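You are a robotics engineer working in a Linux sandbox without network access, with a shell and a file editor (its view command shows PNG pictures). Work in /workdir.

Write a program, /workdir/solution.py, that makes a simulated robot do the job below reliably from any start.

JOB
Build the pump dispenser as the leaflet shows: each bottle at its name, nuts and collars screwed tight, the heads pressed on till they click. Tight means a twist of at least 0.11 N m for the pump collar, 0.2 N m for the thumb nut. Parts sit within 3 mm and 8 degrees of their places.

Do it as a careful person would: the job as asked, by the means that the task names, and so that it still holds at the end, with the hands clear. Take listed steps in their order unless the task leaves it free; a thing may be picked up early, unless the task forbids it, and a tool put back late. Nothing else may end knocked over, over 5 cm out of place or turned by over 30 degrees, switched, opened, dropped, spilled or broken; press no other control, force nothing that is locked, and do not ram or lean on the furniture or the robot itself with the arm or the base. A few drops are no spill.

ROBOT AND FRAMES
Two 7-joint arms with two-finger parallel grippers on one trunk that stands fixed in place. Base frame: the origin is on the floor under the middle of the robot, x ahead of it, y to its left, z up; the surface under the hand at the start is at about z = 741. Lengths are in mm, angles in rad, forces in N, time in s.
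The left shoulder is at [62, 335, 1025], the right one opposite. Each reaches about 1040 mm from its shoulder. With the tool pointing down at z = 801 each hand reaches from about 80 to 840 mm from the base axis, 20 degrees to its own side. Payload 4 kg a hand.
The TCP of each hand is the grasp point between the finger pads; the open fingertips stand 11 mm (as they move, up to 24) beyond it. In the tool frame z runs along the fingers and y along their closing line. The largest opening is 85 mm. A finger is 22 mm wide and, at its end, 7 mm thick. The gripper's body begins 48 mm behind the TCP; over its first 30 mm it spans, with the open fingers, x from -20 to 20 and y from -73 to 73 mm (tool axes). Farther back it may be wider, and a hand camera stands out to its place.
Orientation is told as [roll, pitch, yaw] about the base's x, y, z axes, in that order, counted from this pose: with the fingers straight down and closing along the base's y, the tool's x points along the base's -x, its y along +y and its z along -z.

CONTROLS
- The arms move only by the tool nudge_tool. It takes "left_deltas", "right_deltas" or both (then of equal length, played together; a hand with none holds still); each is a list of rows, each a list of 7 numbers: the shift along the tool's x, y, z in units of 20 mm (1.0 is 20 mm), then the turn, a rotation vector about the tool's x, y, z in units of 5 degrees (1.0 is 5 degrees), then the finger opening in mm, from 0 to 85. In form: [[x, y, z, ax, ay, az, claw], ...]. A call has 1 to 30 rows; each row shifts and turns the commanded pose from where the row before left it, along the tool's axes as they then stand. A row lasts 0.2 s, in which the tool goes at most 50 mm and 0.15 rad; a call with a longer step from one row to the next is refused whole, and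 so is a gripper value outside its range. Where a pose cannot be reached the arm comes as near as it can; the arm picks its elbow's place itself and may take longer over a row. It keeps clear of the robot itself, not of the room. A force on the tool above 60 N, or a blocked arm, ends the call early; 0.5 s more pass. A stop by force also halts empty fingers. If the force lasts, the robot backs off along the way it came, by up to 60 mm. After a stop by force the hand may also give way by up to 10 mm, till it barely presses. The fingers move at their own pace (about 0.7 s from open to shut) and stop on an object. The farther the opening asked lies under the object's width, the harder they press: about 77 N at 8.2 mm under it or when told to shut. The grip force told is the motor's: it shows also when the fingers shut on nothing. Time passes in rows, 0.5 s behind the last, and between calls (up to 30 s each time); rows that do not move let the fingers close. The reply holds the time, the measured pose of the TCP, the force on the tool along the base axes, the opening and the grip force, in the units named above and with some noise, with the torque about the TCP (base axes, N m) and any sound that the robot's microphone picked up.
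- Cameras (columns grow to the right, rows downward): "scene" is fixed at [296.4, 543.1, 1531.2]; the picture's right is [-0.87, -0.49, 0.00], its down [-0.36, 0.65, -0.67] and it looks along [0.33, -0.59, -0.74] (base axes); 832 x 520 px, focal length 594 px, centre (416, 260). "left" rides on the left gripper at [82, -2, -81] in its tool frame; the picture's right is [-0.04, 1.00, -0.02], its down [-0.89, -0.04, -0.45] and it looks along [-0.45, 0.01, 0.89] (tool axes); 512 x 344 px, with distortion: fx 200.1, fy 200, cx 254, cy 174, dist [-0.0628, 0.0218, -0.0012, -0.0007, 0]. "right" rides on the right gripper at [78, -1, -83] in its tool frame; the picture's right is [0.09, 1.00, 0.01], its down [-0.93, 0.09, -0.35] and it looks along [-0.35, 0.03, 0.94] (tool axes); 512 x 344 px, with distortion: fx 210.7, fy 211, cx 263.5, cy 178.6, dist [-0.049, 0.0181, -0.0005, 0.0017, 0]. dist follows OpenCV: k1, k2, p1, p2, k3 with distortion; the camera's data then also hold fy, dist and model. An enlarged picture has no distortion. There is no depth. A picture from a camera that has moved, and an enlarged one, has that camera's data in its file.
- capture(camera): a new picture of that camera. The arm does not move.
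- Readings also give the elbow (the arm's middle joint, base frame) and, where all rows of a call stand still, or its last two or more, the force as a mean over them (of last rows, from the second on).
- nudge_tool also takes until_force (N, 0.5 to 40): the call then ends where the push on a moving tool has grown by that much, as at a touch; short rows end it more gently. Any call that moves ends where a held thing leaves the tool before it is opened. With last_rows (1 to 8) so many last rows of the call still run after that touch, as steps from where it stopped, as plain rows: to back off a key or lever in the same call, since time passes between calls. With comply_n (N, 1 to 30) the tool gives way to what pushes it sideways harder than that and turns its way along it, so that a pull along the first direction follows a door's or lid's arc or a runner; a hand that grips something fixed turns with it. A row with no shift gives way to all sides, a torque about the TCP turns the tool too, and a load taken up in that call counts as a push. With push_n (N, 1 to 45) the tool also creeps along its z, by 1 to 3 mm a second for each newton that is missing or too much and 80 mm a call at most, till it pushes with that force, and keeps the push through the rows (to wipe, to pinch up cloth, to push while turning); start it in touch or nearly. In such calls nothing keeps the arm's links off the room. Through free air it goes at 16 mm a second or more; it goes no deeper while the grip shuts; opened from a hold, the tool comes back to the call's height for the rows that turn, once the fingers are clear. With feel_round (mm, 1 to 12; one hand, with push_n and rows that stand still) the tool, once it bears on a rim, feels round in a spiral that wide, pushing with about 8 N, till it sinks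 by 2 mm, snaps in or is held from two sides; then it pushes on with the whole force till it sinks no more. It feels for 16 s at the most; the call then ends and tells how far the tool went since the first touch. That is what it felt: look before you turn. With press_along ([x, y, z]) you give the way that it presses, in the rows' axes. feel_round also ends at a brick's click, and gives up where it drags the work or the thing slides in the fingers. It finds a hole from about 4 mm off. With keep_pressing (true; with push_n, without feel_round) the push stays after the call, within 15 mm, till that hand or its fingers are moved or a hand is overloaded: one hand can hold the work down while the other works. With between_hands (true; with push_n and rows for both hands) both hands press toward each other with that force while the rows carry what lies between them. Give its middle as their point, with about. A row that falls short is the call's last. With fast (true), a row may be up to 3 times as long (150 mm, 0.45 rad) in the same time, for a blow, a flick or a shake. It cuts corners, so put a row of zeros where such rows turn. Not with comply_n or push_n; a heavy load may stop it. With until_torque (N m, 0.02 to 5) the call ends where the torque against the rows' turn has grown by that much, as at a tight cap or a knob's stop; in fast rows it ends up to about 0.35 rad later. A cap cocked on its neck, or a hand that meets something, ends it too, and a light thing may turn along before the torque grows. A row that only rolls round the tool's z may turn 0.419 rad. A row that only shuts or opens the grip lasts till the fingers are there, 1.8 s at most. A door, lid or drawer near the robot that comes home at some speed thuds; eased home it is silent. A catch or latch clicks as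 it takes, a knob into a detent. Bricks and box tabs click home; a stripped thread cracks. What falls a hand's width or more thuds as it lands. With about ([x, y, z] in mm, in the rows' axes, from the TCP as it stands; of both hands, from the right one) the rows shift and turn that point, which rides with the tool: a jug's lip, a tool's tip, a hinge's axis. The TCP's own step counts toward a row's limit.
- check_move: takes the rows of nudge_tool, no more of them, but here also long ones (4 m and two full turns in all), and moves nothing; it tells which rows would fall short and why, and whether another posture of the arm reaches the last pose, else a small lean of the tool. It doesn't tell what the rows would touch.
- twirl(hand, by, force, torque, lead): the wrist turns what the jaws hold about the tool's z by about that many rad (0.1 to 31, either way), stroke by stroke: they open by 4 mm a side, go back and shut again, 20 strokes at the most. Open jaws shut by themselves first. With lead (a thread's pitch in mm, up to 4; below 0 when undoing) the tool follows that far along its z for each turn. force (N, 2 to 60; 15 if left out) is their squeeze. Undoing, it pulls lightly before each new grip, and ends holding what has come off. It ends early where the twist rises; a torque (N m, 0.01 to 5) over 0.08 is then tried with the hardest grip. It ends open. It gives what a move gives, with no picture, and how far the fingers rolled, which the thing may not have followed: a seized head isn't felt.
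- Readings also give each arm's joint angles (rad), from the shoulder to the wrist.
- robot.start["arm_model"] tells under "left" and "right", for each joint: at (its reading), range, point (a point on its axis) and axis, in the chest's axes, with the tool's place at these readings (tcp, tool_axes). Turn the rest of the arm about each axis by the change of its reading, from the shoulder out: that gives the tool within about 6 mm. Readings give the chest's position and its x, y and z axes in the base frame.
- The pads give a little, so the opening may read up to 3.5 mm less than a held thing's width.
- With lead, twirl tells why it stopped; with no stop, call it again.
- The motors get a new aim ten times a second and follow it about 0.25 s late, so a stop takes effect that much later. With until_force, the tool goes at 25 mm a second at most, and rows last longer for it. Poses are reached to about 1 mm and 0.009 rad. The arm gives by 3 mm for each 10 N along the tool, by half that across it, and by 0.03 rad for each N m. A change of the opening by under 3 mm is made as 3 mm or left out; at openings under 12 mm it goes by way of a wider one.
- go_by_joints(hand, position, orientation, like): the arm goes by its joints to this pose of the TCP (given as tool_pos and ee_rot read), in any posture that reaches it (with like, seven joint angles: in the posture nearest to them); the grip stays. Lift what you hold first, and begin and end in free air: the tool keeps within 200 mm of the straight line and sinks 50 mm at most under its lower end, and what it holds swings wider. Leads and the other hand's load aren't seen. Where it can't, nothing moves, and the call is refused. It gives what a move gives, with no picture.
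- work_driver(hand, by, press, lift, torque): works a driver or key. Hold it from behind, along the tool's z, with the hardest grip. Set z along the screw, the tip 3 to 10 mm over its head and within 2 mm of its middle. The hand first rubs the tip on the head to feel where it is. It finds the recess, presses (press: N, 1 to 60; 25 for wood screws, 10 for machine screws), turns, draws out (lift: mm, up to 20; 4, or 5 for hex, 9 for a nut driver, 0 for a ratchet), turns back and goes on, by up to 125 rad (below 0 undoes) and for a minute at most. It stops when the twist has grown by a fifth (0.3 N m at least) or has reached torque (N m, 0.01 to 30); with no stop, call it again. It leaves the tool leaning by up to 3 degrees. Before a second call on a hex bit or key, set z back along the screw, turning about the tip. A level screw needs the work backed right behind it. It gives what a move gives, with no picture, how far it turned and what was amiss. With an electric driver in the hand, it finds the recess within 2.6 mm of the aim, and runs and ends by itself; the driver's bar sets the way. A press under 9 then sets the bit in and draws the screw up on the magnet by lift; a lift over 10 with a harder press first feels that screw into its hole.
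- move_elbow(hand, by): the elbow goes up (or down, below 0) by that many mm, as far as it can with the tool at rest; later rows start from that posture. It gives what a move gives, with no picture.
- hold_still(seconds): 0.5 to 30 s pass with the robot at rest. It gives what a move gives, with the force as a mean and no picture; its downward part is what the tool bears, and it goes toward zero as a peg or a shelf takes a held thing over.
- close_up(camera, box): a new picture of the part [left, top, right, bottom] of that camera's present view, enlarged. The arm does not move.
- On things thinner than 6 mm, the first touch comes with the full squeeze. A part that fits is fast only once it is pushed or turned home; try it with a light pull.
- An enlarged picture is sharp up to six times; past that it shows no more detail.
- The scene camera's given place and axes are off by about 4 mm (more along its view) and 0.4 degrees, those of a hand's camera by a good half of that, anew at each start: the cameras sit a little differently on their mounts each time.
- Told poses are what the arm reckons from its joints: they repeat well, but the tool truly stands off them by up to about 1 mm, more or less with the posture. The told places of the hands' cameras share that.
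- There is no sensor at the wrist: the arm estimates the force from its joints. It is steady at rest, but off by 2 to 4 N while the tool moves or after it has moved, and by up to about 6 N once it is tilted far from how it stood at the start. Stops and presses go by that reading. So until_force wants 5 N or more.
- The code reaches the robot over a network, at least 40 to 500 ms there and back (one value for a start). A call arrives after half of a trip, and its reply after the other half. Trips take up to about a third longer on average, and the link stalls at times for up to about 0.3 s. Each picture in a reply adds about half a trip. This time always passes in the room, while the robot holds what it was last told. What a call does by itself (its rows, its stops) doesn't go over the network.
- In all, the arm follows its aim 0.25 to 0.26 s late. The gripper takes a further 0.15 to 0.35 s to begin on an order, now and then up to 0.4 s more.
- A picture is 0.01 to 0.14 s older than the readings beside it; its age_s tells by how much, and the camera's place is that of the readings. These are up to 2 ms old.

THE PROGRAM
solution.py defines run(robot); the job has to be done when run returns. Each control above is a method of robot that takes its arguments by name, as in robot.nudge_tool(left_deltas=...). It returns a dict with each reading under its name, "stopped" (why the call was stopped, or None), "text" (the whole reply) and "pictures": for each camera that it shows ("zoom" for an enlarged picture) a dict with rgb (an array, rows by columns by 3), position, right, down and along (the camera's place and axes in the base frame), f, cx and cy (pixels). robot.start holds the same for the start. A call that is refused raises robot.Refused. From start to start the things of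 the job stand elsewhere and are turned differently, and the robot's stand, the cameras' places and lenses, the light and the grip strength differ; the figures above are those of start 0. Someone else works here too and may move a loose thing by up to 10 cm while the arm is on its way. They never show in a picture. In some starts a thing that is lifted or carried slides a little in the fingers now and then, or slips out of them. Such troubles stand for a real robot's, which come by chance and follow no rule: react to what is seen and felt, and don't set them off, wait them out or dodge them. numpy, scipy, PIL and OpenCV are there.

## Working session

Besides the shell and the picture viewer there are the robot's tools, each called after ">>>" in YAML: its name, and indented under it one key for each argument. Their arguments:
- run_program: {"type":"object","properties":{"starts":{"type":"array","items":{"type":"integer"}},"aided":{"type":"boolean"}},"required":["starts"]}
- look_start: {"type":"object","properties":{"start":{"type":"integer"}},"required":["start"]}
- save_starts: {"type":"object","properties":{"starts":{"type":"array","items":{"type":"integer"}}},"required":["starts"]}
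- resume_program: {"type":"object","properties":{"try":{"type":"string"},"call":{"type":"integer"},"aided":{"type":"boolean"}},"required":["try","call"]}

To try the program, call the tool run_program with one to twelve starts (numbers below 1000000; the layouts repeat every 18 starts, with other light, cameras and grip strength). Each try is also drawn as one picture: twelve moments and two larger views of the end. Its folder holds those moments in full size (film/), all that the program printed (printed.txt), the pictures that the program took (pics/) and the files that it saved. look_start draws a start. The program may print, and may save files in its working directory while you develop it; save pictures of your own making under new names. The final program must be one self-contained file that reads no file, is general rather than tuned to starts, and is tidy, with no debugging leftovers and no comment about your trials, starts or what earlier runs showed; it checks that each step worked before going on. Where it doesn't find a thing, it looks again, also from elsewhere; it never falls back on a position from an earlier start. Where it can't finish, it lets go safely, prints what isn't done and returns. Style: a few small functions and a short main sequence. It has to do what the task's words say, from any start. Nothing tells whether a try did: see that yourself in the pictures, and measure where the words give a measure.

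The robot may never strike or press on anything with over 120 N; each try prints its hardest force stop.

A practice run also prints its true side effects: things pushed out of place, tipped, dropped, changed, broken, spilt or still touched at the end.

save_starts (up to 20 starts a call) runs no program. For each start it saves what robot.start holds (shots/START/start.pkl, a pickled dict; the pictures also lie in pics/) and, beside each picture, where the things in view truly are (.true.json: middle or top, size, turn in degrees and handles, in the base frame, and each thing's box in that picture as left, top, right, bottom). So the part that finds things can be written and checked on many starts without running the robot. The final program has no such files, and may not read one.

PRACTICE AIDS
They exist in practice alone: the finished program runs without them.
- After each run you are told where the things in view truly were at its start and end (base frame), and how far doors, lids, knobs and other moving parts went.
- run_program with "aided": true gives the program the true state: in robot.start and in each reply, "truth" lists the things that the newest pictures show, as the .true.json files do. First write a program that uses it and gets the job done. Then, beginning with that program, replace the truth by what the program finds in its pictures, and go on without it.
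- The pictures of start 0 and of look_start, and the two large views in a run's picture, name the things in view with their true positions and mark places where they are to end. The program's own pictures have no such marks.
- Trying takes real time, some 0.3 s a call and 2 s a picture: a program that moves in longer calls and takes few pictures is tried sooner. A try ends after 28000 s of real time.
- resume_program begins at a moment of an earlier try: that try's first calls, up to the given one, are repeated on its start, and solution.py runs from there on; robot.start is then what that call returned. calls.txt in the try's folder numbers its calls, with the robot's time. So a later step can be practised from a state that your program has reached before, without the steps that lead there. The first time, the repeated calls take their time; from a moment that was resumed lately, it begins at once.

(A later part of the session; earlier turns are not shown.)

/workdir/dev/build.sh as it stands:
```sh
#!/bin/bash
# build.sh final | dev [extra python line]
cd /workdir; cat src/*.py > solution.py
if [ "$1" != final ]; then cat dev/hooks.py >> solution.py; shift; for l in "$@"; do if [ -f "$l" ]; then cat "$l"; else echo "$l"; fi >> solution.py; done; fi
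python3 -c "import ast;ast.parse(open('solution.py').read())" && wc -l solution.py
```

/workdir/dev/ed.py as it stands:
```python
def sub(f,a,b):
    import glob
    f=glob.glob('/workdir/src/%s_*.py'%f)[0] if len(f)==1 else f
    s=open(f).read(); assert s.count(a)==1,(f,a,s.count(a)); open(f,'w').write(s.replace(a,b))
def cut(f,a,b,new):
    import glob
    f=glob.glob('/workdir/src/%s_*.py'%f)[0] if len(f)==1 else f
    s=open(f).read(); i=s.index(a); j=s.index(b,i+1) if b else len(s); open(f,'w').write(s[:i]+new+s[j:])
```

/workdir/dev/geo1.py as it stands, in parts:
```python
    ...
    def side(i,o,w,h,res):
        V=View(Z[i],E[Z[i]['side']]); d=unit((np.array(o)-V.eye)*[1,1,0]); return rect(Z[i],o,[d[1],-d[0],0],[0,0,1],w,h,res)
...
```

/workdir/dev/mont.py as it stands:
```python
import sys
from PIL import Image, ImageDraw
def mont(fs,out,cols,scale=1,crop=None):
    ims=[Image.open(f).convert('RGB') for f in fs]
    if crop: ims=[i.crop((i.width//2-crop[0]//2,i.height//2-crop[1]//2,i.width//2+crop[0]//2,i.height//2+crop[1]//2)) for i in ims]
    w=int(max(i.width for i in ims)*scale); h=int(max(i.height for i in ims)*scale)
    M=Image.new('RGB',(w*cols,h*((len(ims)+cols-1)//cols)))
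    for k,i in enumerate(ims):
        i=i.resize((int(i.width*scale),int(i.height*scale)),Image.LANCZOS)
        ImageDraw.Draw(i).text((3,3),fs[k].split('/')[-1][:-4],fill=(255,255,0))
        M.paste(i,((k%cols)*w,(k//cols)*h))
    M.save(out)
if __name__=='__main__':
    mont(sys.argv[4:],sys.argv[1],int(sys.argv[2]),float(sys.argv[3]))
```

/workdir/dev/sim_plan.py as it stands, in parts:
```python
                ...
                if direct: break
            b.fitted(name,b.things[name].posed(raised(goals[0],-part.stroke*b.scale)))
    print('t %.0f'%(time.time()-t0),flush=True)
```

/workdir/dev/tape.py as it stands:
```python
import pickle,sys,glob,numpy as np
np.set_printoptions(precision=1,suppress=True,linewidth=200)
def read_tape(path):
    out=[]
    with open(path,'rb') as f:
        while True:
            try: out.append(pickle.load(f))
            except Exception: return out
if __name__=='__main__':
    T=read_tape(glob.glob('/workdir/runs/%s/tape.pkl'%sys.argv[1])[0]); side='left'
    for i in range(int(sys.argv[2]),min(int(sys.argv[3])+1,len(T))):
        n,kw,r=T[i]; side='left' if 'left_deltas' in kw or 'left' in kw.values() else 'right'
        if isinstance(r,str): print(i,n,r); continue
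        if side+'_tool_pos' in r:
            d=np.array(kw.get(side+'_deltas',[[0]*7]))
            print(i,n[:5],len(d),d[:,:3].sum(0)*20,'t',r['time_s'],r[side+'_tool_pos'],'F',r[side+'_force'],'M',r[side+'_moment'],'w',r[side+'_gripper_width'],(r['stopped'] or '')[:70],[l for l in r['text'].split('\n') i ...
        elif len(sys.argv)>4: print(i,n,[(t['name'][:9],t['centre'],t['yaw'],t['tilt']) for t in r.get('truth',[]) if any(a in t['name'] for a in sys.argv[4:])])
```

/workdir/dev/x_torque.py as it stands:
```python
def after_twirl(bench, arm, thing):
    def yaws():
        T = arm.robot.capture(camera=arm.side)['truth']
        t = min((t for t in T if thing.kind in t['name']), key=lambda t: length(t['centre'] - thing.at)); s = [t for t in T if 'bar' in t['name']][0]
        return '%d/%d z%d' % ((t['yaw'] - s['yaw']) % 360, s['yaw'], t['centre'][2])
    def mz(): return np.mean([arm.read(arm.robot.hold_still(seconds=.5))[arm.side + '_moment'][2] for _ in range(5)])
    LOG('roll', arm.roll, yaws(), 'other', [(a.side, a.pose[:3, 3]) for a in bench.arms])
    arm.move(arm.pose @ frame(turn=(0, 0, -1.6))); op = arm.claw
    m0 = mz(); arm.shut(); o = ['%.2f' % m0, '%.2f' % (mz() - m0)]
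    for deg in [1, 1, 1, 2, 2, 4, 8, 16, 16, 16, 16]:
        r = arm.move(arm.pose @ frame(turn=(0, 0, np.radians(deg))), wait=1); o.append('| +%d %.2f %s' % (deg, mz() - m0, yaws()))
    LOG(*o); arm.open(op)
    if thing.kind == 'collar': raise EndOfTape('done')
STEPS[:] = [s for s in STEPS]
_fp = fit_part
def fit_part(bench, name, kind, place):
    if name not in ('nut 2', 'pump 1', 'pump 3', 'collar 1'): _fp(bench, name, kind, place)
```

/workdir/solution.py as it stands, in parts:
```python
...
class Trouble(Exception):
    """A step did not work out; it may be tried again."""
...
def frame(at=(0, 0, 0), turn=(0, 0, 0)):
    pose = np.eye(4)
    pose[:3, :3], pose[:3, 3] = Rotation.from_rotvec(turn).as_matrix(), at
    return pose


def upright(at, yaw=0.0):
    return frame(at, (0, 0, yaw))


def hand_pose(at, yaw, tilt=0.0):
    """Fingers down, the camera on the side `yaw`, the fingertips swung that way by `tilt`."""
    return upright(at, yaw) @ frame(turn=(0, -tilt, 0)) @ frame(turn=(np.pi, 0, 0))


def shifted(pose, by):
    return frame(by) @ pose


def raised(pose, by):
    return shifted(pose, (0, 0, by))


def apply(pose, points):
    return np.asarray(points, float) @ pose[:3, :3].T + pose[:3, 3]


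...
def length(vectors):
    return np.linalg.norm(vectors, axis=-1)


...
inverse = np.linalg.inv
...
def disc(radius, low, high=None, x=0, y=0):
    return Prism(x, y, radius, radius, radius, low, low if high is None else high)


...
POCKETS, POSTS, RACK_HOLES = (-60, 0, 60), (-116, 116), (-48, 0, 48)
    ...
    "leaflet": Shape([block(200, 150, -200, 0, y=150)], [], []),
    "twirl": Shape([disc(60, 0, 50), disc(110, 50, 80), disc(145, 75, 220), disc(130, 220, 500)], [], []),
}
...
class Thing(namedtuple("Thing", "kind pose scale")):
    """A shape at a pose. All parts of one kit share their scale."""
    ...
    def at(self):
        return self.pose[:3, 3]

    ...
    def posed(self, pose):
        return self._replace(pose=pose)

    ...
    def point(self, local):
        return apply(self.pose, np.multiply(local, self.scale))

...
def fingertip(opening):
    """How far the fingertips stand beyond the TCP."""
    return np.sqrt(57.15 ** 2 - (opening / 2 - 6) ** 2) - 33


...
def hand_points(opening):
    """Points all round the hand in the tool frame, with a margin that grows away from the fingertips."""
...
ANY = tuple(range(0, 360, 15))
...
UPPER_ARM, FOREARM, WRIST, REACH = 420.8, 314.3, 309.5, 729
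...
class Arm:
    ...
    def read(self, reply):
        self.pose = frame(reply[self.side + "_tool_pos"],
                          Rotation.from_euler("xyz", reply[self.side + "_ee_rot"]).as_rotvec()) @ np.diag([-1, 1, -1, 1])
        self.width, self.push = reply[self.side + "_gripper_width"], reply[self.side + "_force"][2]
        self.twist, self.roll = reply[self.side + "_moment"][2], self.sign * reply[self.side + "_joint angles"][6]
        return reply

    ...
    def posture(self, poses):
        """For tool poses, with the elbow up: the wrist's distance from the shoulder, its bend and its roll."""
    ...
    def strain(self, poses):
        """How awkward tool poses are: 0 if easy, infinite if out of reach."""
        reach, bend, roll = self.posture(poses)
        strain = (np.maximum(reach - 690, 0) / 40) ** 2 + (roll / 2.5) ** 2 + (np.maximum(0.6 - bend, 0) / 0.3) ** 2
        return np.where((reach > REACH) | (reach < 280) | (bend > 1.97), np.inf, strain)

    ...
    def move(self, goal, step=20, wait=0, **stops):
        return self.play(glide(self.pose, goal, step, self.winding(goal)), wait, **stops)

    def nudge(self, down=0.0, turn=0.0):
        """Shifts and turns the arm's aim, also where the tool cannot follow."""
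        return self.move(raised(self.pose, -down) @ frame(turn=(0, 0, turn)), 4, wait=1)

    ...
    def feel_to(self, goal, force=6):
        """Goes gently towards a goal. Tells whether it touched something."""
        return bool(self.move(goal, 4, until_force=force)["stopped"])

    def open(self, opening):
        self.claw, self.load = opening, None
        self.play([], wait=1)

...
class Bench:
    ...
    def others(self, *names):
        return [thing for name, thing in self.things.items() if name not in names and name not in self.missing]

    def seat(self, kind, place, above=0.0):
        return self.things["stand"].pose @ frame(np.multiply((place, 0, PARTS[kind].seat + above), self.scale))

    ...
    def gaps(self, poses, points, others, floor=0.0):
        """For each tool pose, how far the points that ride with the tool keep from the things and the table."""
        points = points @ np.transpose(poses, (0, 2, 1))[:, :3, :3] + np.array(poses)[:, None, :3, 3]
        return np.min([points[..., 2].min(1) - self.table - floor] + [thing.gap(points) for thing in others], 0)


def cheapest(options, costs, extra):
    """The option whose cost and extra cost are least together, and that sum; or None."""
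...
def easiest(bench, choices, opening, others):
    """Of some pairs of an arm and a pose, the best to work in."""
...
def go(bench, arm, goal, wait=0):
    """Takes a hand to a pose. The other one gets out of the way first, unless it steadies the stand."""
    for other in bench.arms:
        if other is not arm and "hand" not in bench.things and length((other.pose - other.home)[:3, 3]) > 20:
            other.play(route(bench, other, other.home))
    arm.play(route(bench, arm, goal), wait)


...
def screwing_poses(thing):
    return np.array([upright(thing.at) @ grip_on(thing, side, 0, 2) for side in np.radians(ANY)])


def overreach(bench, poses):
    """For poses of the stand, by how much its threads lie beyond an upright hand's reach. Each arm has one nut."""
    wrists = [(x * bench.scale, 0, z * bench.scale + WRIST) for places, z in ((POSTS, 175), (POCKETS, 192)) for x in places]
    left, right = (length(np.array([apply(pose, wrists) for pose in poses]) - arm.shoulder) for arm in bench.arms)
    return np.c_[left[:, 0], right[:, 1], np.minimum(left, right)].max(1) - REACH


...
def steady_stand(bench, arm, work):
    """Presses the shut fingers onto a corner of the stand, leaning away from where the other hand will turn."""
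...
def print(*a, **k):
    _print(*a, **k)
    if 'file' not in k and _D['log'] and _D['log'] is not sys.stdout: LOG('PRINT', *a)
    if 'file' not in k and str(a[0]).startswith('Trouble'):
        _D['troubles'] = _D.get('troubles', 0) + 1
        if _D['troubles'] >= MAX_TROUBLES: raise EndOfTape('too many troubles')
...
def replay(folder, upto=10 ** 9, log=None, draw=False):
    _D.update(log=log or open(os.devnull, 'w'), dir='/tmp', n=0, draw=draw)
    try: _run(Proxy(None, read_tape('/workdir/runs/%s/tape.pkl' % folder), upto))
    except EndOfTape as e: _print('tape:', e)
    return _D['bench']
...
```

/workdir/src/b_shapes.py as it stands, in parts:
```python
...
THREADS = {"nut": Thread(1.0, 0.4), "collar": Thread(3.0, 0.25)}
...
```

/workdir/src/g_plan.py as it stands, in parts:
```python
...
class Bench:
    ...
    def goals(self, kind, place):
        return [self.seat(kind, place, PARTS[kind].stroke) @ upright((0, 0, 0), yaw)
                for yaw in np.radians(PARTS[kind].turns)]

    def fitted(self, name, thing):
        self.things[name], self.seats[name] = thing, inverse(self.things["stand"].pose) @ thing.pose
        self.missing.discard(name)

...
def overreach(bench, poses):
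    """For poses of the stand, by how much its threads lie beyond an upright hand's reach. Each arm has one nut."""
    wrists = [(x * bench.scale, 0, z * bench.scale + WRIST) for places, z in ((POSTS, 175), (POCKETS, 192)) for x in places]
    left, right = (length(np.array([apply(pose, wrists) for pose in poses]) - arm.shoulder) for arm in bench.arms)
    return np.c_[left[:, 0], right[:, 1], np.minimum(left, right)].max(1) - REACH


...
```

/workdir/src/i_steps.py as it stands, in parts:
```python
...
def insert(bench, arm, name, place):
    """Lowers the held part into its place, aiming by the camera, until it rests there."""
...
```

View /tmp/a.png

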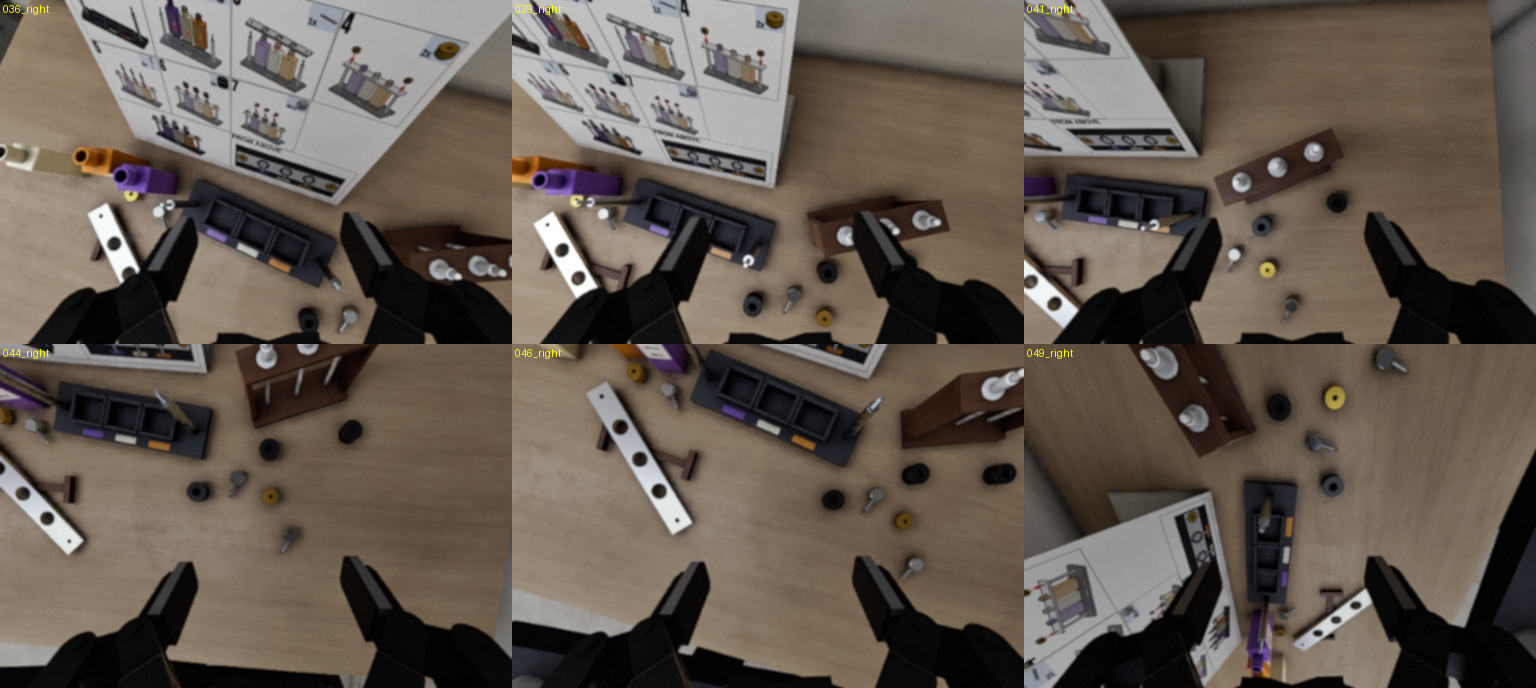

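```bash
cd /workdir && sed -n '/^def steady_stand/,/^def fit_part/p' src/i_steps.py | head -30; python3 dev/mont.py /tmp/a.png 1 2 $(ls runs/027_start1/pics/*right.png | sed -n 5p)
```

```text
def steady_stand(bench, arm, work):
    """Presses the shut fingers onto a corner of the stand, leaning away from where the other hand will turn."""
    corner = bench.things["stand"].point((-124 * arm.sign, -31, 14))
    poses = [hand_pose(corner, yaw, tilt) @ frame((0, 0, -fingertip(0)), (0, 0, spin))
             for yaw in np.radians(ANY) for tilt in (0.6, 0.75, 0.9) for spin in np.radians(ANY[::3])]
    poses = [shifted(pose, corner - tips[tips[:, 2] < tips[:, 2].min() + 1].mean(0))
             for pose in poses for tips in [apply(pose, list(itertools.product((-11, 11), (-7, 7), [fingertip(0)])))]]
    sweep = Thing("twirl", upright(work.at), 1.0)
    pose = easiest(bench, [(arm, raised(pose, 8)) for pose in poses], 0, bench.others() + [sweep])[1]
    arm.claw = 0
    go(bench, arm, raised(pose, 10))
    if not arm.feel_to(raised(pose, -40), 10):
        raise Trouble("the hand found no hold on the stand")
    arm.nudge(down=5)
    bench.things["hand"] = Thing("hand", arm.pose, 1.0)


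def release_stand(bench):
    hand = bench.things.pop("hand", None)
    for arm in bench.arms:
        if hand and length(arm.pose[:3, 3] - hand.at) < 30:
            arm.move(raised(arm.pose, 40), 10)


def screw_down(bench, name, place):
    thing = bench.things[name]
    thread, opening = THREADS[thing.kind], width_of(thing) + SPARE
    arms = [arm for arm in bench.arms if thing.kind != "nut" or arm.sign * place < 0]
    arm, pose = easiest(bench, list(itertools.product(arms, screwing_poses(thing))), opening, bench.others(name))
    grip = inverse(thing.pose) @ pose
```

View /tmp/a.png

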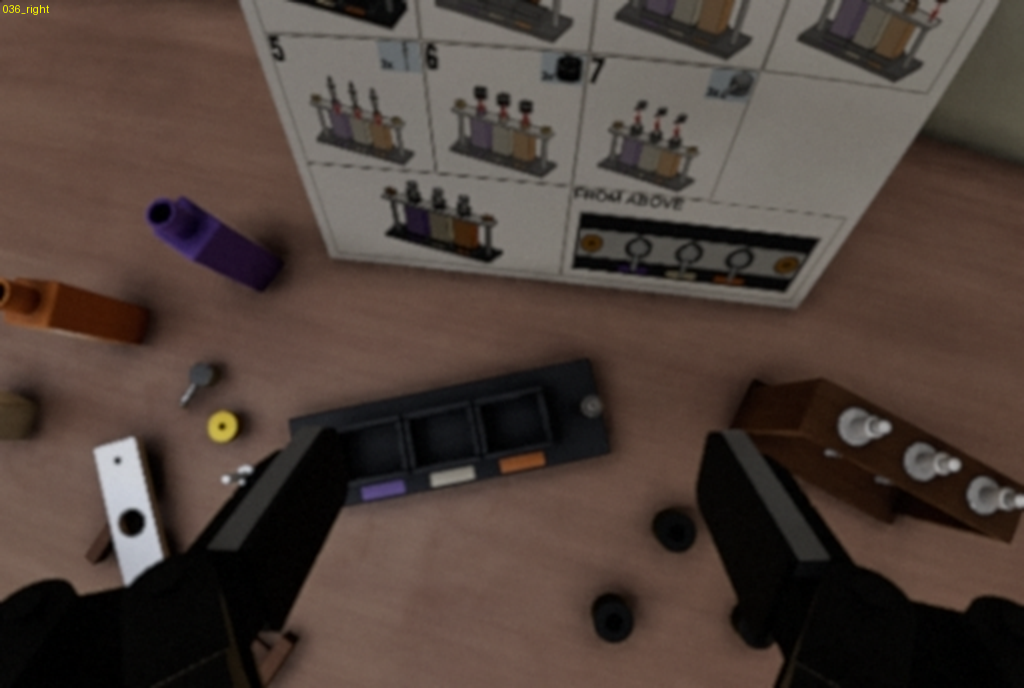

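```bash
cd /workdir && python3 - <<'EOF'
exec(open('/workdir/dev/ed.py').read())
sub('b','disc(60, 0, 50), disc(110, 50, 80), disc(145, 75, 220), disc(130, 220, 500)','disc(35, 0, 45), disc(76, 45, 100), disc(112, 95, 500)')
cut('i','def steady_stand(','def screw_down','''def steady_stand(bench, arm, work):
    """Presses the shut fingers onto a corner of the stand, which would otherwise turn along with a thread."""
    pose = steadying_pose(bench, arm, work)
    arm.claw = 0
    go(bench, arm, raised(pose, 12) @ frame((0, 0, -60)))
    arm.move(raised(pose, 12), 15)
    bench.things["hand"] = Thing("hand", pose, 1.0)
    if not arm.feel_to(raised(pose, -30), 10) or abs(arm.pose[2, 3] - pose[2, 3]) > 8:
        raise Trouble("the hand found no hold on the stand")
    arm.nudge(down=5)


def release_stand(bench):
    hand = bench.things.pop("hand", None)
    if hand:
        arm = min(bench.arms, key=lambda arm: length(arm.pose[:3, 3] - hand.at))
        arm.nudge(down=-10)
        arm.move(raised(hand.pose, 12) @ frame((0, 0, -60)), 15)


''')
sub('g','def overreach(','''def steadying_pose(bench, arm, work):
    """Shut fingertips on the stand's corner on the arm's side, leaning away from a hand that turns above `work`."""
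    corner, tip = bench.things["stand"].point((-124 * arm.sign, -31, 14)), fingertip(0)
    poses = [hand_pose(corner, yaw, tilt) @ frame(turn=(0, 0, spin))
             for yaw in np.radians(ANY) for tilt in (0.5, 0.65, 0.8) for spin in np.radians(ANY[::2])]
    poses = np.array([shifted(pose, corner - tips[tips[:, 2] < tips[:, 2].min() + 1].mean(0)) for pose in poses
                      for tips in [apply(pose, list(itertools.product((-11, 11), (-7, 7), [tip])))]])
    wrists = arm.sign * (poses[:, 1, 3] - WRIST * poses[:, 1, 2] - work.at[1])
    room = Thing("twirl", upright(work.at), 1.0).gap(np.array([apply(pose, hand_points(0)[::4]) for pose in poses]), 70)

    def tightness(pose):
        gap = bench.gaps([raised(pose, 12) @ frame((0, 0, -back)) for back in (0, 30, 60)], hand_points(0),
                         bench.others(), 14).min()
        gap = min(gap, bench.gaps([pose], hand_points(0), bench.others("stand"))[0])
        return (max(11 - gap, 0) / 4) ** 2 if gap > 2 else np.inf

    pose = cheapest(poses, arm.strain(poses) + ((70 - room) / 20) ** 2 + np.maximum(250 - wrists, 0) / 80, tightness)[0]
    if pose is None:
        raise Trouble("there is no room to steady the stand")
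    return pose


def overreach(''')
sub('i','''    arms = [arm for arm in bench.arms if thing.kind != "nut" or arm.sign * place < 0]
    arm, pose = easiest(bench, list(itertools.product(arms, screwing_poses(thing))), opening, bench.others(name))
    grip = inverse(thing.pose) @ pose
    steady_stand(bench, bench.arms[arm is bench.arms[0]], thing)
''','''    poses = screwing_poses(thing)
    arm, helper = sorted(bench.arms, key=lambda arm: arm.strain(poses).min() + 9 * (arm.sign * place > 0))
    grip = inverse(thing.pose) @ easiest(bench, [(arm, pose) for pose in poses], opening, bench.others(name))[1]
    steady_stand(bench, helper, thing)
''')
EOF
cat > dev/x_oldreach.py <<'EOF'
def overreach(bench, poses):
    wrists = [(x * bench.scale, 0, z * bench.scale + WRIST) for places, z in ((POSTS, 175), (POCKETS, 192)) for x in places]
    wrists = np.array([apply(pose, wrists) for pose in poses])
    return np.min([length(wrists - arm.shoulder) for arm in bench.arms], 0).max(1) - REACH
EOF
dev/build.sh dev dev/x_torque.py "RESUME=('027_start1',156)" dev/x_oldreach.py "MAX_TROUBLES=2"
cat > /tmp/r.py <<'EOF'
exec(open('/workdir/solution.py').read())
b=replay('027_start1',156)
t=b.things['nut 1']
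for arm,x in ((b.arms[1],-116),(b.arms[1],0),(b.arms[1],60),(b.arms[0],116),(b.arms[0],0),(b.arms[0],-60)):
    try:
        t0=time.time(); w=t.posed(b.seat('collar',x)); p=steadying_pose(b,arm,w); print(arm.side,x,p[:3,3],p[:3,2]*10,p[:3,0]*10,np.array(arm.posture(p)),'room',Thing('twirl',upright(w.at),1).gap(apply(p,hand_points(0)),150),time.time()-t0)
    except (EndOfTape,Trouble) as e: print(e)
EOF
python3 /tmp/r.py
```

```text
1453 solution.py
tape: upto
right -116 [ 704.4 -164.1  784. ] [-1.6  5.8 -8. ] [3.  8.  5.2] [693.    1.4  -1.5] room 81.49112382205517 0.5211668014526367
right 0 [ 702.3 -167.9  783.1] [ 1.9  6.9 -7. ] [ 3.3 -7.1 -6.2] [587.8   0.9   0.5] room 54.572393438555025 0.332165002822876
right 60 [ 694.1 -164.8  782.1] [ 3.6  6.2 -7. ] [ 5.8 -7.3 -3.6] [524.5   0.7  -0.2] room 8.16374773964218 0.26019716262817383
left 116 [621.3  63.2 783.1] [ 1.9 -6.9 -7. ] [ 6.4 -4.5  6.2] [507.2   0.8   1.8] room 94.51130534851094 0.7700891494750977
left 0 [621.1  60.5 782.8] [ 3.  -5.2 -8. ] [-4.   6.9 -6.1] [479.6   0.5  -1. ] room 45.90550662295117 0.23172378540039062
left -60 [620.4  62.8 783.1] [ 3.6 -6.2 -7. ] [ 1.3  7.7 -6.2] [456.3   0.6  -0. ] room 12.957121897159473 0.2843968868255615
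```

```bash
cd /workdir && python3 - <<'EOF'
exec(open('/workdir/dev/ed.py').read())
sub('g','for tilt in (0.5, 0.65, 0.8) for spin','for tilt in (0.6, 0.75, 0.9, 1.05) for spin')
sub('g','''Each arm has one nut."""''','''Each arm has its end."""''')
sub('g','np.c_[left[:, 0], right[:, 1], np.minimum(left, right)]','np.c_[left[:, (0, 2)], right[:, (1, 4)], np.minimum(left, right)]')
sub('dev/sim_plan.py','''            b.fitted(name,b.things[name].posed(raised(goals[0],-part.stroke*b.scale)))
''','''            b.fitted(name,b.things[name].posed(raised(goals[0],-part.stroke*b.scale)))
            if kind in THREADS:
                w=b.things[name]; poses=screwing_poses(w); arm,helper=sorted(b.arms,key=lambda arm: arm.strain(poses).min()+9*(arm.sign*x>0))
                try: p=steadying_pose(b,helper,w); print('(%s%d,%d)'%(helper.side[0],np.degrees(np.arccos(-p[2,2])),Thing('twirl',upright(w.at),1).gap(apply(p,hand_points(0)),150)),end=' ')
                except Trouble: print('(FAIL)',end=' ')
''')
EOF
dev/build.sh dev dev/x_torque.py "RESUME=('027_start1',156)" dev/x_oldreach.py "MAX_TROUBLES=2"; python3 /tmp/r.py & python3 dev/sim_plan.py $(seq 0 17) > /tmp/sp.txt; wait; cat /tmp/sp.txt
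```

```text
1453 solution.py
tape: upto
right -116 [ 703.9 -168.2  782.1] [ 0.   6.8 -7.3] [0.  7.3 6.8] [646.    1.2  -2.1] room 89.33988976628468 1.14738130569458
right 0 [ 699.7 -173.6  780.3] [ 2.2  8.4 -5. ] [5.9 2.9 7.5] [586.4   1.1  -1.9] room 51.343955422568456 0.7060756683349609
right 60 [ 699.7 -173.6  780.3] [ 2.2  8.4 -5. ] [5.9 2.9 7.5] [586.4   1.1  -1.9] room 17.267148762178138 0.7003366947174072
left 116 [619.8  62.7 782.1] [ 3.4 -5.9 -7.3] [-3.7  6.3 -6.8] [462.4   0.6  -0.7] room 142.1569497973664 0.5037596225738525
left 0 [619.8  62.7 782.1] [ 3.4 -5.9 -7.3] [-3.7  6.3 -6.8] [462.4   0.6  -0.7] room 57.37402691495723 0.3761022090911865
left -60 [619.8  62.7 782.1] [ 3.4 -5.9 -7.3] [-3.7  6.3 -6.8] [462.4   0.6  -0.7] room 12.937599151179986 0.755366325378418
0 over 38 move [-36.   8.] 12 gap 30 | bottle l10 l10 l20 | bar r10 | nut l0 (r42,122) r20 (l42,150) | pump r20 r10 r10 | collar l20 (r42,112) l10 (l42,65) r20 (l42,113) | head l-10 r10 r0 t 4
1 over 22 move [-28.   0.] -3 gap 30 | bottle l10 l20 l20 | bar l10 | nut l0 (r51,126) r10 (l42,141) | pump r20 r10 r10 | collar r10 (r51,86) r10 (l42,57) r10 (l42,100) | head l10 l20 r10 t 5
2 over 46 move [-40.   8.] 15 gap 15 | bottle l20 l10 l10 | bar r0 | nut l0 (r42,143) r0 (l42,150) | pump r10 r10 r10 | collar l10 (r42,99) r20 (l42,71) r10 (l42,121) | head l-10> r10 r10 r0 t 4
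3 over 60 move [-40.  24.] 24 gap -6 | bottle l10 l10 l20 | bar r0 | nut l0 (r42,150) r0 (l42,150) | pump r10 r10 r10 | collar l20 (r42,117) r10 (l42,78) r20 (l42,127) | head FAIL r0 r0 t 8
4 over 11 move [-24.   8.] -6 gap 14 | bottle l10 l20 l10 | bar r10 | nut l20 (r42,150) l20 (l42,150) | pump r20 r10 r10 | collar r30 (r42,120) r10 (l42,70) r0 (l42,119) | head l10 r10 r0 t 3
5 over 62 move [-48.  24.] 18 gap 30 | bottle l38 l20 l30 | bar r0 | nut l0 (r42,126) r-10 (l42,150) | pump r10 r10 r10 | collar l10 (r42,106) r10 (l42,70) r0 (l42,109) | head l10 r0 r-10 t 4
6 over 81 move [-56.  48.] 18 gap 0 | bottle l20 l10 l20 | bar r10 | nut l20 (r42,129) r0 (l42,150) | pump r20 r10 r10 | collar l-30 (r42,119) r20 (l42,71) r0 (l42,121) | head l10 r0 r0 t 5
7 over 42 move [-32.  24.] 12 gap 13 | bottle l10 l20 l10 | bar r0 | nut l10 (r42,140) r0 (l42,141) | pump r10 r10 r10 | collar l10 (r42,97) l20 (l42,62) r0 (l42,98) | head l10 r0 r0 t 5
8 over 9 move [-12.   0.] 6 gap 17 | bottle l20 l10 l10 | bar r0 | nut l10 (r42,140) r0 (l42,140) | pump r20 r10 r10 | collar r10 (r42,98) r0 (l42,62) r0 (l42,97) | head l10 l10 r0 t 4
9 over 12 move [-12.   8.] 6 gap 30 | bottle l10 l10 l20 | bar r0 | nut l10 (r42,150) r0 (l42,150) | pump r10 r10 r10 | collar l10 (r42,114) l10 (l42,65) r0 (l42,113) | head r20> l10 l10 r0 t 3
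10 over 33 move [-36.   8.] 6 gap 22 | bottle l10 l20 l10 | bar r10 | nut l0 (r42,135) r0 (l42,136) | pump r10 r10 r10 | collar r20 (r42,94) r10 (l42,59) r10 (l42,95) | head l-10 l10 r0 t 5
11 over 24 move [-20.  -8.] -12 gap 25 | bottle l10 l0 l10 | bar l0 | nut l0 (r42,150) r0 (l42,150) | pump r20 r20 r10 | collar l30 (r42,126) r20 (r42,78) r10 (l42,118) | head l10 l10 l10 t 4
12 over 31 move [-28. -16.] -9 gap 29 | bottle l0 l0 l10 | bar r20 | nut l0 (r42,150) r0 (l42,145) | pump r30 r30 r20 | collar l10 (r42,111) r10 (r42,65) r10 (l42,102) | head l10 l10 r0 t 5
13 over 3 move [-12.   0.] 0 gap 30 | bottle l10 l10 l10 | bar r10 | nut l0 (r42,147) r10 (l42,138) | pump r20 r20 r10 | collar l10 (r42,106) l20 (r42,62) r10 (l42,96) | head l10 r10 r10 t 4
14 over 105 move [-84.  48.] 24 gap -5 | bottle l20 l20 l20 | bar r0 | nut l0 (r34,123) r0 (l42,144) | pump r10 r10 r10 | collar l10 (r34,81) r0 (l42,59) r10 (l42,102) | head l52 l20 r0 t 11
15 over 90 move [-80.  16.] 24 gap 19 | bottle l20 l10 l30 | bar r0 | nut l0 (r42,131) r0 (l42,132) | pump r10 r10 r10 | collar l20 (r42,90) l20 (l42,57) r10 (l42,92) | head r0 r10 r10 t 7
16 over 66 move [-76. -24.] 24 gap 12 | bottle l10 l20 l10 | bar l10 | nut l0 (r42,150) r0 (l42,150) | pump r10 r10 r10 | collar l30 (r42,112) r-30 (l42,68) r20 (l42,116) | head l10 r0 r0 t 6
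17 over 52 move [-36. -32.] -15 gap 30 | bottle l0 l0 l0 | bar l0 | nut l0 (r42,132) r0 (l42,132) | pump r30 r30 r30 | collar l0 (r42,92) l0 (r42,57) r10 (l42,91) | head l0 r20> l0 r10 t 5
```

>>> resume_program:
  try: "027_start1"
  call: 156
  aided: true

```text
start 1: the program ran to its end; ended at 904 s after 260 calls; force stops 0; side effects: the hand isn't clear of pd collar0; picture: runs/028_start1/film.png
truly, at the start (base frame, mm): dispenser stand middle [718.0, -43.0, 805.0], turned -66.0 degrees; shampoo refill bottle middle [825.0, 160.0, 800.0], turned -111.0 degrees; dip tube pump middle [781.0, -298.0, 814.0], turned -130.0 degrees; conditioner refill bottle middle [645.0, 352.0, 800.0], turned -95.0 degrees; dip tube pump middle [769.0, -341.0, 814.0], turned -50.0 degrees; body wash refill bottle middle [748.0, 266.0, 800.0], turned -84.0 degrees; dip tube pump middle [756.0, -384.0, 814.0], turned 11.0 degrees; locking bar middle [545.0, 163.0, 757.0], turned -151.0 degrees; pump collar middle [685.0, -232.0, 755.0], turned -75.0 degrees; pump head middle [474.0, -209.0, 752.0], turned -126.0 degrees; pump collar middle [629.0, -305.0, 755.0], turned -91.0 degrees; pump head middle [711.0, 175.0, 752.0], turned -108.0 degrees; pump collar middle [612.0, -198.0, 755.0], turned -100.0 degrees; pump head middle [562.0, -424.0, 752.0], turned -63.0 degrees; thumb nut middle [665.0, -396.0, 751.0], turned -45.0 degrees; thumb nut middle [685.0, 140.0, 751.0], turned -87.0 degrees
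truly, at the end (base frame, mm): dispenser stand middle [691.0, -44.0, 805.0], turned -160.0 degrees; shampoo refill bottle middle [744.0, -24.0, 813.0], turned -160.0 degrees; dip tube pump middle [781.0, -299.0, 814.0], turned -130.0 degrees; conditioner refill bottle middle [691.0, -44.0, 813.0], turned -161.0 degrees; dip tube pump middle [691.0, -45.0, 836.0], turned -116.0 degrees; body wash refill bottle middle [639.0, -64.0, 813.0], turned -160.0 degrees; dip tube pump middle [756.0, -384.0, 814.0], turned 11.0 degrees; locking bar middle [691.0, -44.0, 850.0], turned 20.0 degrees; pump collar middle [691.0, -44.0, 864.0], turned -32.0 degrees; pump head middle [474.0, -209.0, 752.0], turned -126.0 degrees; pump collar middle [629.0, -305.0, 755.0], turned -91.0 degrees; pump head middle [711.0, 175.0, 752.0], turned -108.0 degrees; pump collar middle [612.0, -198.0, 755.0], turned -100.0 degrees; pump head middle [562.0, -424.0, 752.0], turned -63.0 degrees; thumb nut middle [665.0, -396.0, 751.0], turned -45.0 degrees; thumb nut middle [792.0, -7.0, 860.0], turned -88.0 degrees
cut: done
```

```bash
cd /workdir; awk '$1>=156' runs/028_start1/log.txt | grep -v 'true in' | cut -c1-420; python3 - <<'EOF'
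import sys; sys.path.insert(0,'/workdir/dev')
from tape import *
T=read_tape('/workdir/runs/028_start1/tape.pkl')
for i,(n,kw,r) in enumerate(T):
    if i>156 and 'left_force' in r and (n=='twirl' or 'until_force' in kw or i>225 and n[0]=='n'): print(i,n,*[(r[s+'_tool_pos'],r[s+'_force']) for s in ('left','right')])
EOF
```

```text
 156  297.2 SCREW_DOWN nut 1 -116
 156  297.2 STEADY_STAND right nut@[653.4  58.6 858. ] y-39.6 l0.0
 160  338.4    feel True off [ 0.4 -0.2 30.6] push 4.5
 163  344.2    see nut@[652.9  58.8 858. ] y-39.6 l0.0 moved [-0.5  0.1  0. ] 0.0 share 0.92
 165  348.1    feel False off [0.4 0.  0.5] push -1.6
 167  413.3    twirl 0.4 rolled 15.533 z 884.4  
 169  475.4    twirl 0.4 rolled 12.566 z 882.8  
 171  516.0    twirl 0.4 rolled 5.62 z 882.3 he twist at the wrist rose to the torque asked for 
 172  516.0 roll 1.669 312/110 z860 other [('left', array([656.1,  60.8, 882.3])), ('right', array([ 704.1, -168.3,  782.6]))]
 179  526.6    shut 24.8 at [655.7  59.8 882.4] roll 0.2
 261  611.6 -0.02 -0.02 | +1 -0.02 312/110 z860 | +1 0.01 311/110 z860 | +1 -0.02 311/110 z860 | +2 0.14 310/110 z860 | +2 -0.16 310/110 z860 | +4 0.15 309/110 z860 | +8 0.27 307/110 z860 | +16 0.20 292/110 z860 | +16 0.44 278/110 z860 | +16 0.46 264/109 z860 | +16 0.60 252/109 z860
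 265  619.5    nudges [+5 z782.6 F11 M-0.04] [+0 z884.3 F1 M0.04] [+0 z882.7 F-0 M-0.03] [-10 z787.2 F2 M-0.45]
 267  621.1    see bar@[691.9 -40.6 844.8] y-70.8 l0.0 moved [1.6 1.5 0. ] -1.1 share 0.64
 268  621.1    see nut@[655.6  61.4 852.2] y-70.8 l0.0 moved [-0.9  0.5  0. ] 0.0 share 0.91
 268  621.1 FIT_PART pump 2 pump 0
 268  621.1 PICK_UP pump 2 right side0 tilt10
 271  631.4    see pump@[ 769.  -341.   755.3] y0.0 l0.0 moved [-0.2  0.1  0. ] 0.0 share 0.76
 273  635.1    feel False off [-0.1 -0.5 -0.2] push 3.6
 276  639.1    shut 10.8 at [ 766.6 -341.5  875.7] roll 0.1
 278  640.1    hand pump shift [-0.1  0.  -1.1] turn [-0.   0.4 -0. ] share 0.67
 279  643.2 INSERT right pump 2 0
 281  646.8    hand pump shift [-0.9  0.1  1.9] turn [-0.  -3.3 -0. ] share 0.48
 282  646.8    see bar@[691.1 -40.9 844.8] y-71.0 l0.0 moved [ 0.1 -0.8  0. ] -0.2 share 0.57
 283  646.8    see bottle@[691.8 -41.2 757.2] y109.8 l0.0 moved [ 0.6 -0.3  0. ] 0.8 share 0.98
 287  658.1    feel False off [-0.2 -0.4  2.6] push 5.2
 291  662.7    see pump@[693.6 -41.7 778.5] y19.0 l0.0 moved [ 1.8 -0.5  0. ] 0.0 share 0.83
 291  662.7 FIT_PART collar 2 collar 0
 291  662.7 PICK_UP collar 2 right side15 tilt10
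 293  666.1    see collar@[ 685.4 -231.6  744.2] y0.0 l0.0 moved [-0.1  0.1  0. ] 0.0 share 0.96
 295  669.9    feel False off [-0.5 -0.6  0.2] push 2.1
 298  674.4    shut 30.4 at [ 682.4 -232.6  774.3] roll 0.1
 300  675.5    hand collar shift [-0.6  0.3  0.8] turn [-0.1 -0.5 -0. ] share 0.64
 301  677.4 INSERT right collar 2 0
 303  681.7    hand collar shift [-0.1  0.3 -0.1] turn [ 0.  -0.3  0. ] share 0.86
 304  681.7    see bar@[692.5 -41.4 844.8] y-71.0 l0.0 moved [-1.1  0.3  0. ] 0.0 share 0.69
 305  681.7    see pump@[694.  -41.8 778.5] y19.0 l0.0 moved [ 1.5 -0.4  0. ] 0.0 share 0.69
 309  690.2    feel True off [-0.3  0.3  3.6] push 3.5
 311  692.9 SCREW_DOWN collar 2 0
 311  692.9 STEADY_STAND left collar@[694.  -41.8 862.6] y4.0 l0.0
 315  704.8    feel True off [ 0.2 -0.7 30.5] push 0.3
 318  710.8    see collar@[694.6 -42.  862.6] y4.0 l0.0 moved [ 0.6 -0.2  0. ] 0.0 share 0.68
 320  714.6    feel False off [ 0.8  0.1 -0.2] push 4.4
 323  781.5    twirl 0.25 rolled 15.359 z 888.9  
 325  807.3    twirl 0.25 rolled 1.257 z 888.1 he twist at the wrist rose to the torque asked for 
 326  807.3 roll 0.902 310/100 z864 other [('left', array([625.6,  64. , 782.5])), ('right', array([691.3, -43.3, 888.1]))]
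 333  817.9    shut 29.5 at [691.6 -42.5 888. ] roll -0.7
 415  902.9 0.05 -0.04 | +1 -0.10 309/100 z864 | +1 0.01 309/100 z864 | +1 0.35 308/100 z864 | +2 0.62 308/99 z864 | +2 0.60 308/97 z864 | +4 -0.05 308/92 z864 | +8 0.19 308/84 z864 | +16 0.01 308/68 z864 | +16 -0.02 308/52 z864 | +16 0.21 308/36 z864 | +16 0.25 308/20 z864
 416  904.4 CUT done
 416  904.4 END real 1487
160 nudge_tool ([398.3, 478.8, 1027.5], [-1.8, -0.3, -0.3]) ([704.3, -168.4, 782.7], [-0.2, -0.7, 4.5])
165 nudge_tool ([653.3, 58.8, 886.2], [-0.1, -0.6, -1.6]) ([704.2, -168.2, 782.6], [-2.4, -1.2, 11.0])
167 twirl ([653.7, 59.1, 884.4], [-0.4, -1.0, 1.1]) ([704.7, -168.0, 782.6], [-1.4, -0.6, 9.8])
169 twirl ([655.0, 59.3, 882.8], [-0.1, 0.9, -0.2]) ([705.1, -167.6, 782.7], [-0.5, -0.3, 9.7])
171 twirl ([656.1, 60.8, 882.3], [-0.6, 0.3, -0.4]) ([705.4, -167.6, 782.7], [0.0, -0.8, 9.6])
227 nudge_tool ([656.8, 61.0, 882.3], [3.1, 0.3, 0.8]) ([704.7, -167.7, 782.6], [-1.0, -0.4, 9.8])
234 nudge_tool ([658.1, 61.3, 882.4], [2.4, 0.3, -0.7]) ([704.4, -167.8, 782.6], [-1.1, -0.5, 10.0])
241 nudge_tool ([658.2, 60.9, 882.4], [3.7, 1.0, 0.4]) ([704.1, -168.3, 782.6], [-2.8, -0.6, 10.3])
248 nudge_tool ([659.0, 61.7, 882.8], [5.9, -1.8, -0.3]) ([703.3, -167.8, 782.6], [-4.7, -0.4, 10.3])
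255 nudge_tool ([659.5, 61.6, 883.3], [5.5, -0.6, 0.1]) ([703.0, -167.5, 782.7], [-5.4, -0.4, 11.1])
262 nudge_tool ([656.0, 60.1, 882.5], [-1.6, -0.4, -0.4]) ([703.5, -167.3, 782.7], [-3.7, 0.5, 9.9])
263 nudge_tool ([655.7, 60.1, 917.2], [-1.3, -0.4, -0.5]) ([703.5, -167.3, 782.7], [-3.7, 0.7, 10.0])
264 nudge_tool ([637.4, 86.5, 930.3], [1.1, -1.6, -1.1]) ([703.5, -167.3, 782.7], [-3.8, 0.7, 9.7])
265 nudge_tool ([637.5, 86.5, 930.0], [1.0, -1.7, -1.0]) ([703.9, -168.0, 787.2], [-1.8, 1.6, 2.2])
266 nudge_tool ([637.5, 86.5, 930.0], [1.1, -1.6, -1.1]) ([704.6, -209.3, 838.4], [-0.5, 3.1, 1.1])
269 nudge_tool ([398.9, 479.6, 1030.4], [-0.1, -0.5, -0.3]) ([704.0, -208.6, 838.0], [-1.0, 0.2, 2.8])
270 nudge_tool ([399.3, 479.2, 1030.2], [-1.1, -0.2, -1.2]) ([734.2, -340.9, 919.1], [0.7, 3.3, 1.2])
272 nudge_tool ([399.3, 479.3, 1030.3], [-1.2, -1.4, -0.6]) ([766.3, -340.8, 905.2], [-2.4, 3.0, 1.7])
273 nudge_tool ([399.3, 479.2, 1030.3], [-1.1, -1.4, -0.5]) ([765.7, -341.5, 874.9], [0.0, 0.1, 3.6])
274 nudge_tool ([399.3, 479.3, 1030.3], [-1.2, -1.5, -0.5]) ([765.6, -340.5, 874.6], [-0.6, -0.9, 1.5])
275 nudge_tool ([399.3, 479.3, 1030.3], [-1.2, -1.4, -0.5]) ([766.6, -341.5, 875.5], [-1.1, 0.1, 1.8])
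276 nudge_tool ([399.3, 479.2, 1030.3], [-1.2, -1.4, -0.6]) ([766.6, -341.5, 875.7], [-0.4, 0.4, 2.5])
277 nudge_tool ([399.3, 479.3, 1030.3], [-1.2, -1.3, -0.5]) ([766.6, -341.5, 875.7], [-0.5, 0.7, 2.2])
279 nudge_tool ([399.4, 479.3, 1030.2], [-1.1, -1.5, -0.6]) ([766.2, -341.1, 980.7], [0.9, 0.8, 0.2])
280 nudge_tool ([399.3, 479.3, 1030.3], [-1.2, -0.9, -0.4]) ([660.5, -51.5, 1000.1], [-2.5, 2.1, 0.2])
284 nudge_tool ([399.4, 479.2, 1030.3], [-1.4, -0.7, -0.9]) ([689.8, -41.9, 997.1], [-1.1, 1.6, -0.1])
285 nudge_tool ([399.3, 479.2, 1030.3], [-1.5, -0.7, -0.9]) ([690.4, -42.0, 998.1], [-0.2, 1.8, 0.1])
286 nudge_tool ([399.3, 479.3, 1030.2], [-1.4, -0.7, -0.8]) ([690.3, -42.6, 998.1], [-0.9, 1.5, 2.2])
287 nudge_tool ([399.3, 479.3, 1030.3], [-1.4, -0.8, -0.8]) ([689.9, -42.7, 898.4], [-1.5, 2.1, 5.2])
288 nudge_tool ([399.3, 479.3, 1030.3], [-1.4, -0.7, -0.8]) ([690.0, -42.6, 896.2], [-2.1, 1.3, 1.5])
289 nudge_tool ([399.4, 479.2, 1030.3], [-1.5, -0.7, -0.9]) ([690.0, -42.9, 931.1], [0.1, 0.7, -0.8])
290 nudge_tool ([399.3, 479.3, 1030.3], [-0.8, -0.9, -1.2]) ([660.1, -53.4, 940.7], [-0.7, 3.0, 0.9])
292 nudge_tool ([399.3, 479.3, 1030.3], [-0.6, -1.1, -0.7]) ([651.4, -240.3, 819.0], [-0.6, 3.2, 2.6])
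294 nudge_tool ([399.3, 479.3, 1030.3], [0.0, -1.2, -0.7]) ([682.9, -232.3, 804.1], [-1.2, 1.2, 0.6])
295 nudge_tool ([399.4, 479.2, 1030.3], [0.1, -1.2, -0.7]) ([681.9, -233.0, 774.8], [-0.6, 2.8, 2.1])
296 nudge_tool ([399.3, 479.2, 1030.3], [0.0, -1.2, -0.6]) ([683.1, -232.2, 775.3], [-1.8, 1.6, 2.8])
297 nudge_tool ([399.3, 479.2, 1030.3], [0.0, -1.1, -0.8]) ([682.5, -232.6, 774.2], [-0.7, 0.9, 1.5])
298 nudge_tool ([399.3, 479.2, 1030.3], [0.0, -1.3, -0.8]) ([682.4, -232.6, 774.3], [-0.6, 0.7, 1.7])
299 nudge_tool ([399.3, 479.2, 1030.3], [0.0, -1.2, -0.7]) ([682.4, -232.6, 774.3], [-0.6, 0.6, 1.8])
301 nudge_tool ([399.3, 479.2, 1030.3], [-0.1, -1.3, -0.7]) ([682.2, -233.0, 821.4], [0.9, 0.0, 0.3])
302 nudge_tool ([399.4, 479.2, 1030.2], [0.2, -1.0, -1.1]) ([660.0, -52.6, 936.0], [-1.2, 2.2, 0.3])
306 nudge_tool ([399.3, 479.3, 1030.3], [0.1, -1.0, -1.1]) ([691.3, -42.2, 931.0], [-1.3, 2.2, -0.2])
307 nudge_tool ([399.4, 479.2, 1030.3], [0.2, -0.9, -1.1]) ([691.3, -43.4, 931.5], [0.8, 1.7, -0.6])
308 nudge_tool ([399.3, 479.2, 1030.3], [-0.1, -0.9, -1.0]) ([691.6, -41.9, 931.3], [-1.9, 2.3, 0.4])
309 nudge_tool ([399.3, 479.3, 1030.3], [-0.1, -0.6, -1.0]) ([690.9, -42.4, 891.1], [-0.7, 2.8, 3.5])
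310 nudge_tool ([399.3, 479.2, 1030.3], [-0.2, -0.8, -1.1]) ([691.8, -42.3, 891.4], [0.4, 2.9, 2.1])
311 nudge_tool ([399.4, 479.2, 1030.3], [-0.1, -0.7, -1.1]) ([690.8, -42.7, 926.0], [-0.8, 1.5, 0.4])
312 nudge_tool ([399.4, 479.2, 1030.2], [0.2, -0.5, -1.3]) ([399.0, -479.6, 1028.9], [-1.3, 1.2, 2.7])
313 nudge_tool ([604.3, 99.4, 836.6], [-0.2, -1.6, 0.6]) ([399.1, -480.5, 1028.9], [0.7, 2.6, 2.8])
314 nudge_tool ([625.5, 63.8, 794.5], [-0.7, -1.9, -1.1]) ([399.1, -480.4, 1029.0], [0.0, 2.8, 3.3])
315 nudge_tool ([625.4, 63.9, 782.6], [-0.5, -1.0, 0.3]) ([399.2, -480.3, 1028.9], [0.2, 2.3, 2.3])
316 nudge_tool ([625.6, 64.0, 782.5], [-3.3, 0.8, 8.1]) ([398.9, -480.3, 1029.0], [0.2, 2.1, 2.4])
317 nudge_tool ([625.6, 64.0, 782.5], [-3.2, 0.5, 8.2]) ([665.3, -58.0, 939.4], [-0.8, 1.6, 0.1])
319 nudge_tool ([625.6, 63.9, 782.5], [-3.3, 0.7, 8.1]) ([694.6, -41.8, 923.0], [0.7, 1.8, 2.3])
320 nudge_tool ([625.6, 63.9, 782.5], [-3.1, 0.8, 8.2]) ([695.4, -41.9, 893.3], [-0.8, 2.1, 4.4])
321 nudge_tool ([625.6, 63.9, 782.5], [-3.1, 0.8, 8.3]) ([694.0, -41.8, 894.1], [-3.0, 1.5, 1.6])
322 nudge_tool ([625.6, 63.9, 782.5], [-3.2, 0.8, 8.3]) ([694.8, -42.0, 893.9], [-0.8, 2.3, 1.1])
323 twirl ([625.7, 63.9, 782.5], [-3.2, 0.4, 8.2]) ([691.9, -42.3, 888.9], [0.6, 2.5, 0.7])
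324 nudge_tool ([625.7, 63.9, 782.5], [-3.1, 0.5, 8.3]) ([691.9, -42.3, 889.0], [0.9, 2.6, 0.6])
325 twirl ([629.1, 66.4, 782.7], [0.4, 0.6, 5.5]) ([691.3, -43.3, 888.1], [-2.9, 1.6, 1.2])
327 nudge_tool ([629.0, 66.3, 782.7], [0.2, 0.5, 5.5]) ([691.9, -42.6, 888.3], [-0.1, 1.8, 0.4])
333 nudge_tool ([629.0, 66.3, 782.7], [0.1, 0.6, 5.5]) ([691.6, -42.5, 888.0], [-0.3, 1.2, 1.4])
339 nudge_tool ([629.0, 66.3, 782.7], [0.1, 0.5, 5.4]) ([691.5, -42.5, 888.0], [-0.8, -0.5, 0.8])
346 nudge_tool ([628.9, 66.3, 782.7], [0.0, 0.6, 5.4]) ([691.4, -42.4, 888.3], [-1.0, -1.1, 0.8])
353 nudge_tool ([628.9, 66.3, 782.7], [0.0, 0.6, 5.4]) ([691.2, -42.4, 888.3], [-0.5, -0.4, -0.3])
360 nudge_tool ([628.9, 66.6, 782.7], [0.1, 1.0, 5.4]) ([690.5, -43.2, 888.3], [-4.6, 1.8, 1.1])
367 nudge_tool ([629.5, 67.1, 782.7], [1.1, 1.1, 5.5]) ([689.1, -43.6, 888.2], [-6.4, -0.1, 3.4])
374 nudge_tool ([625.4, 64.6, 777.6], [0.3, -2.4, -0.7]) ([692.0, -42.8, 888.4], [0.3, 2.3, 1.7])
381 nudge_tool ([625.4, 64.5, 777.6], [0.4, -2.5, -0.7]) ([691.9, -42.9, 888.4], [-0.5, 1.8, 1.2])
388 nudge_tool ([625.4, 64.5, 777.6], [0.4, -2.4, -0.6]) ([692.1, -42.6, 888.4], [-2.6, 2.1, 1.9])
395 nudge_tool ([625.4, 64.5, 777.6], [0.4, -2.5, -0.7]) ([691.6, -42.8, 888.4], [-0.2, 3.5, 1.7])
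402 nudge_tool ([625.4, 64.4, 777.6], [0.4, -2.4, -0.7]) ([691.7, -43.0, 888.5], [-1.0, 2.8, 1.0])
409 nudge_tool ([625.4, 64.5, 777.6], [0.5, -2.5, -0.7]) ([692.2, -43.2, 888.4], [-0.9, 2.3, 1.3])
416 nudge_tool ([625.4, 64.5, 777.6], [0.4, -2.5, -0.7]) ([691.3, -43.2, 888.4], [0.3, 3.5, 3.1])
```

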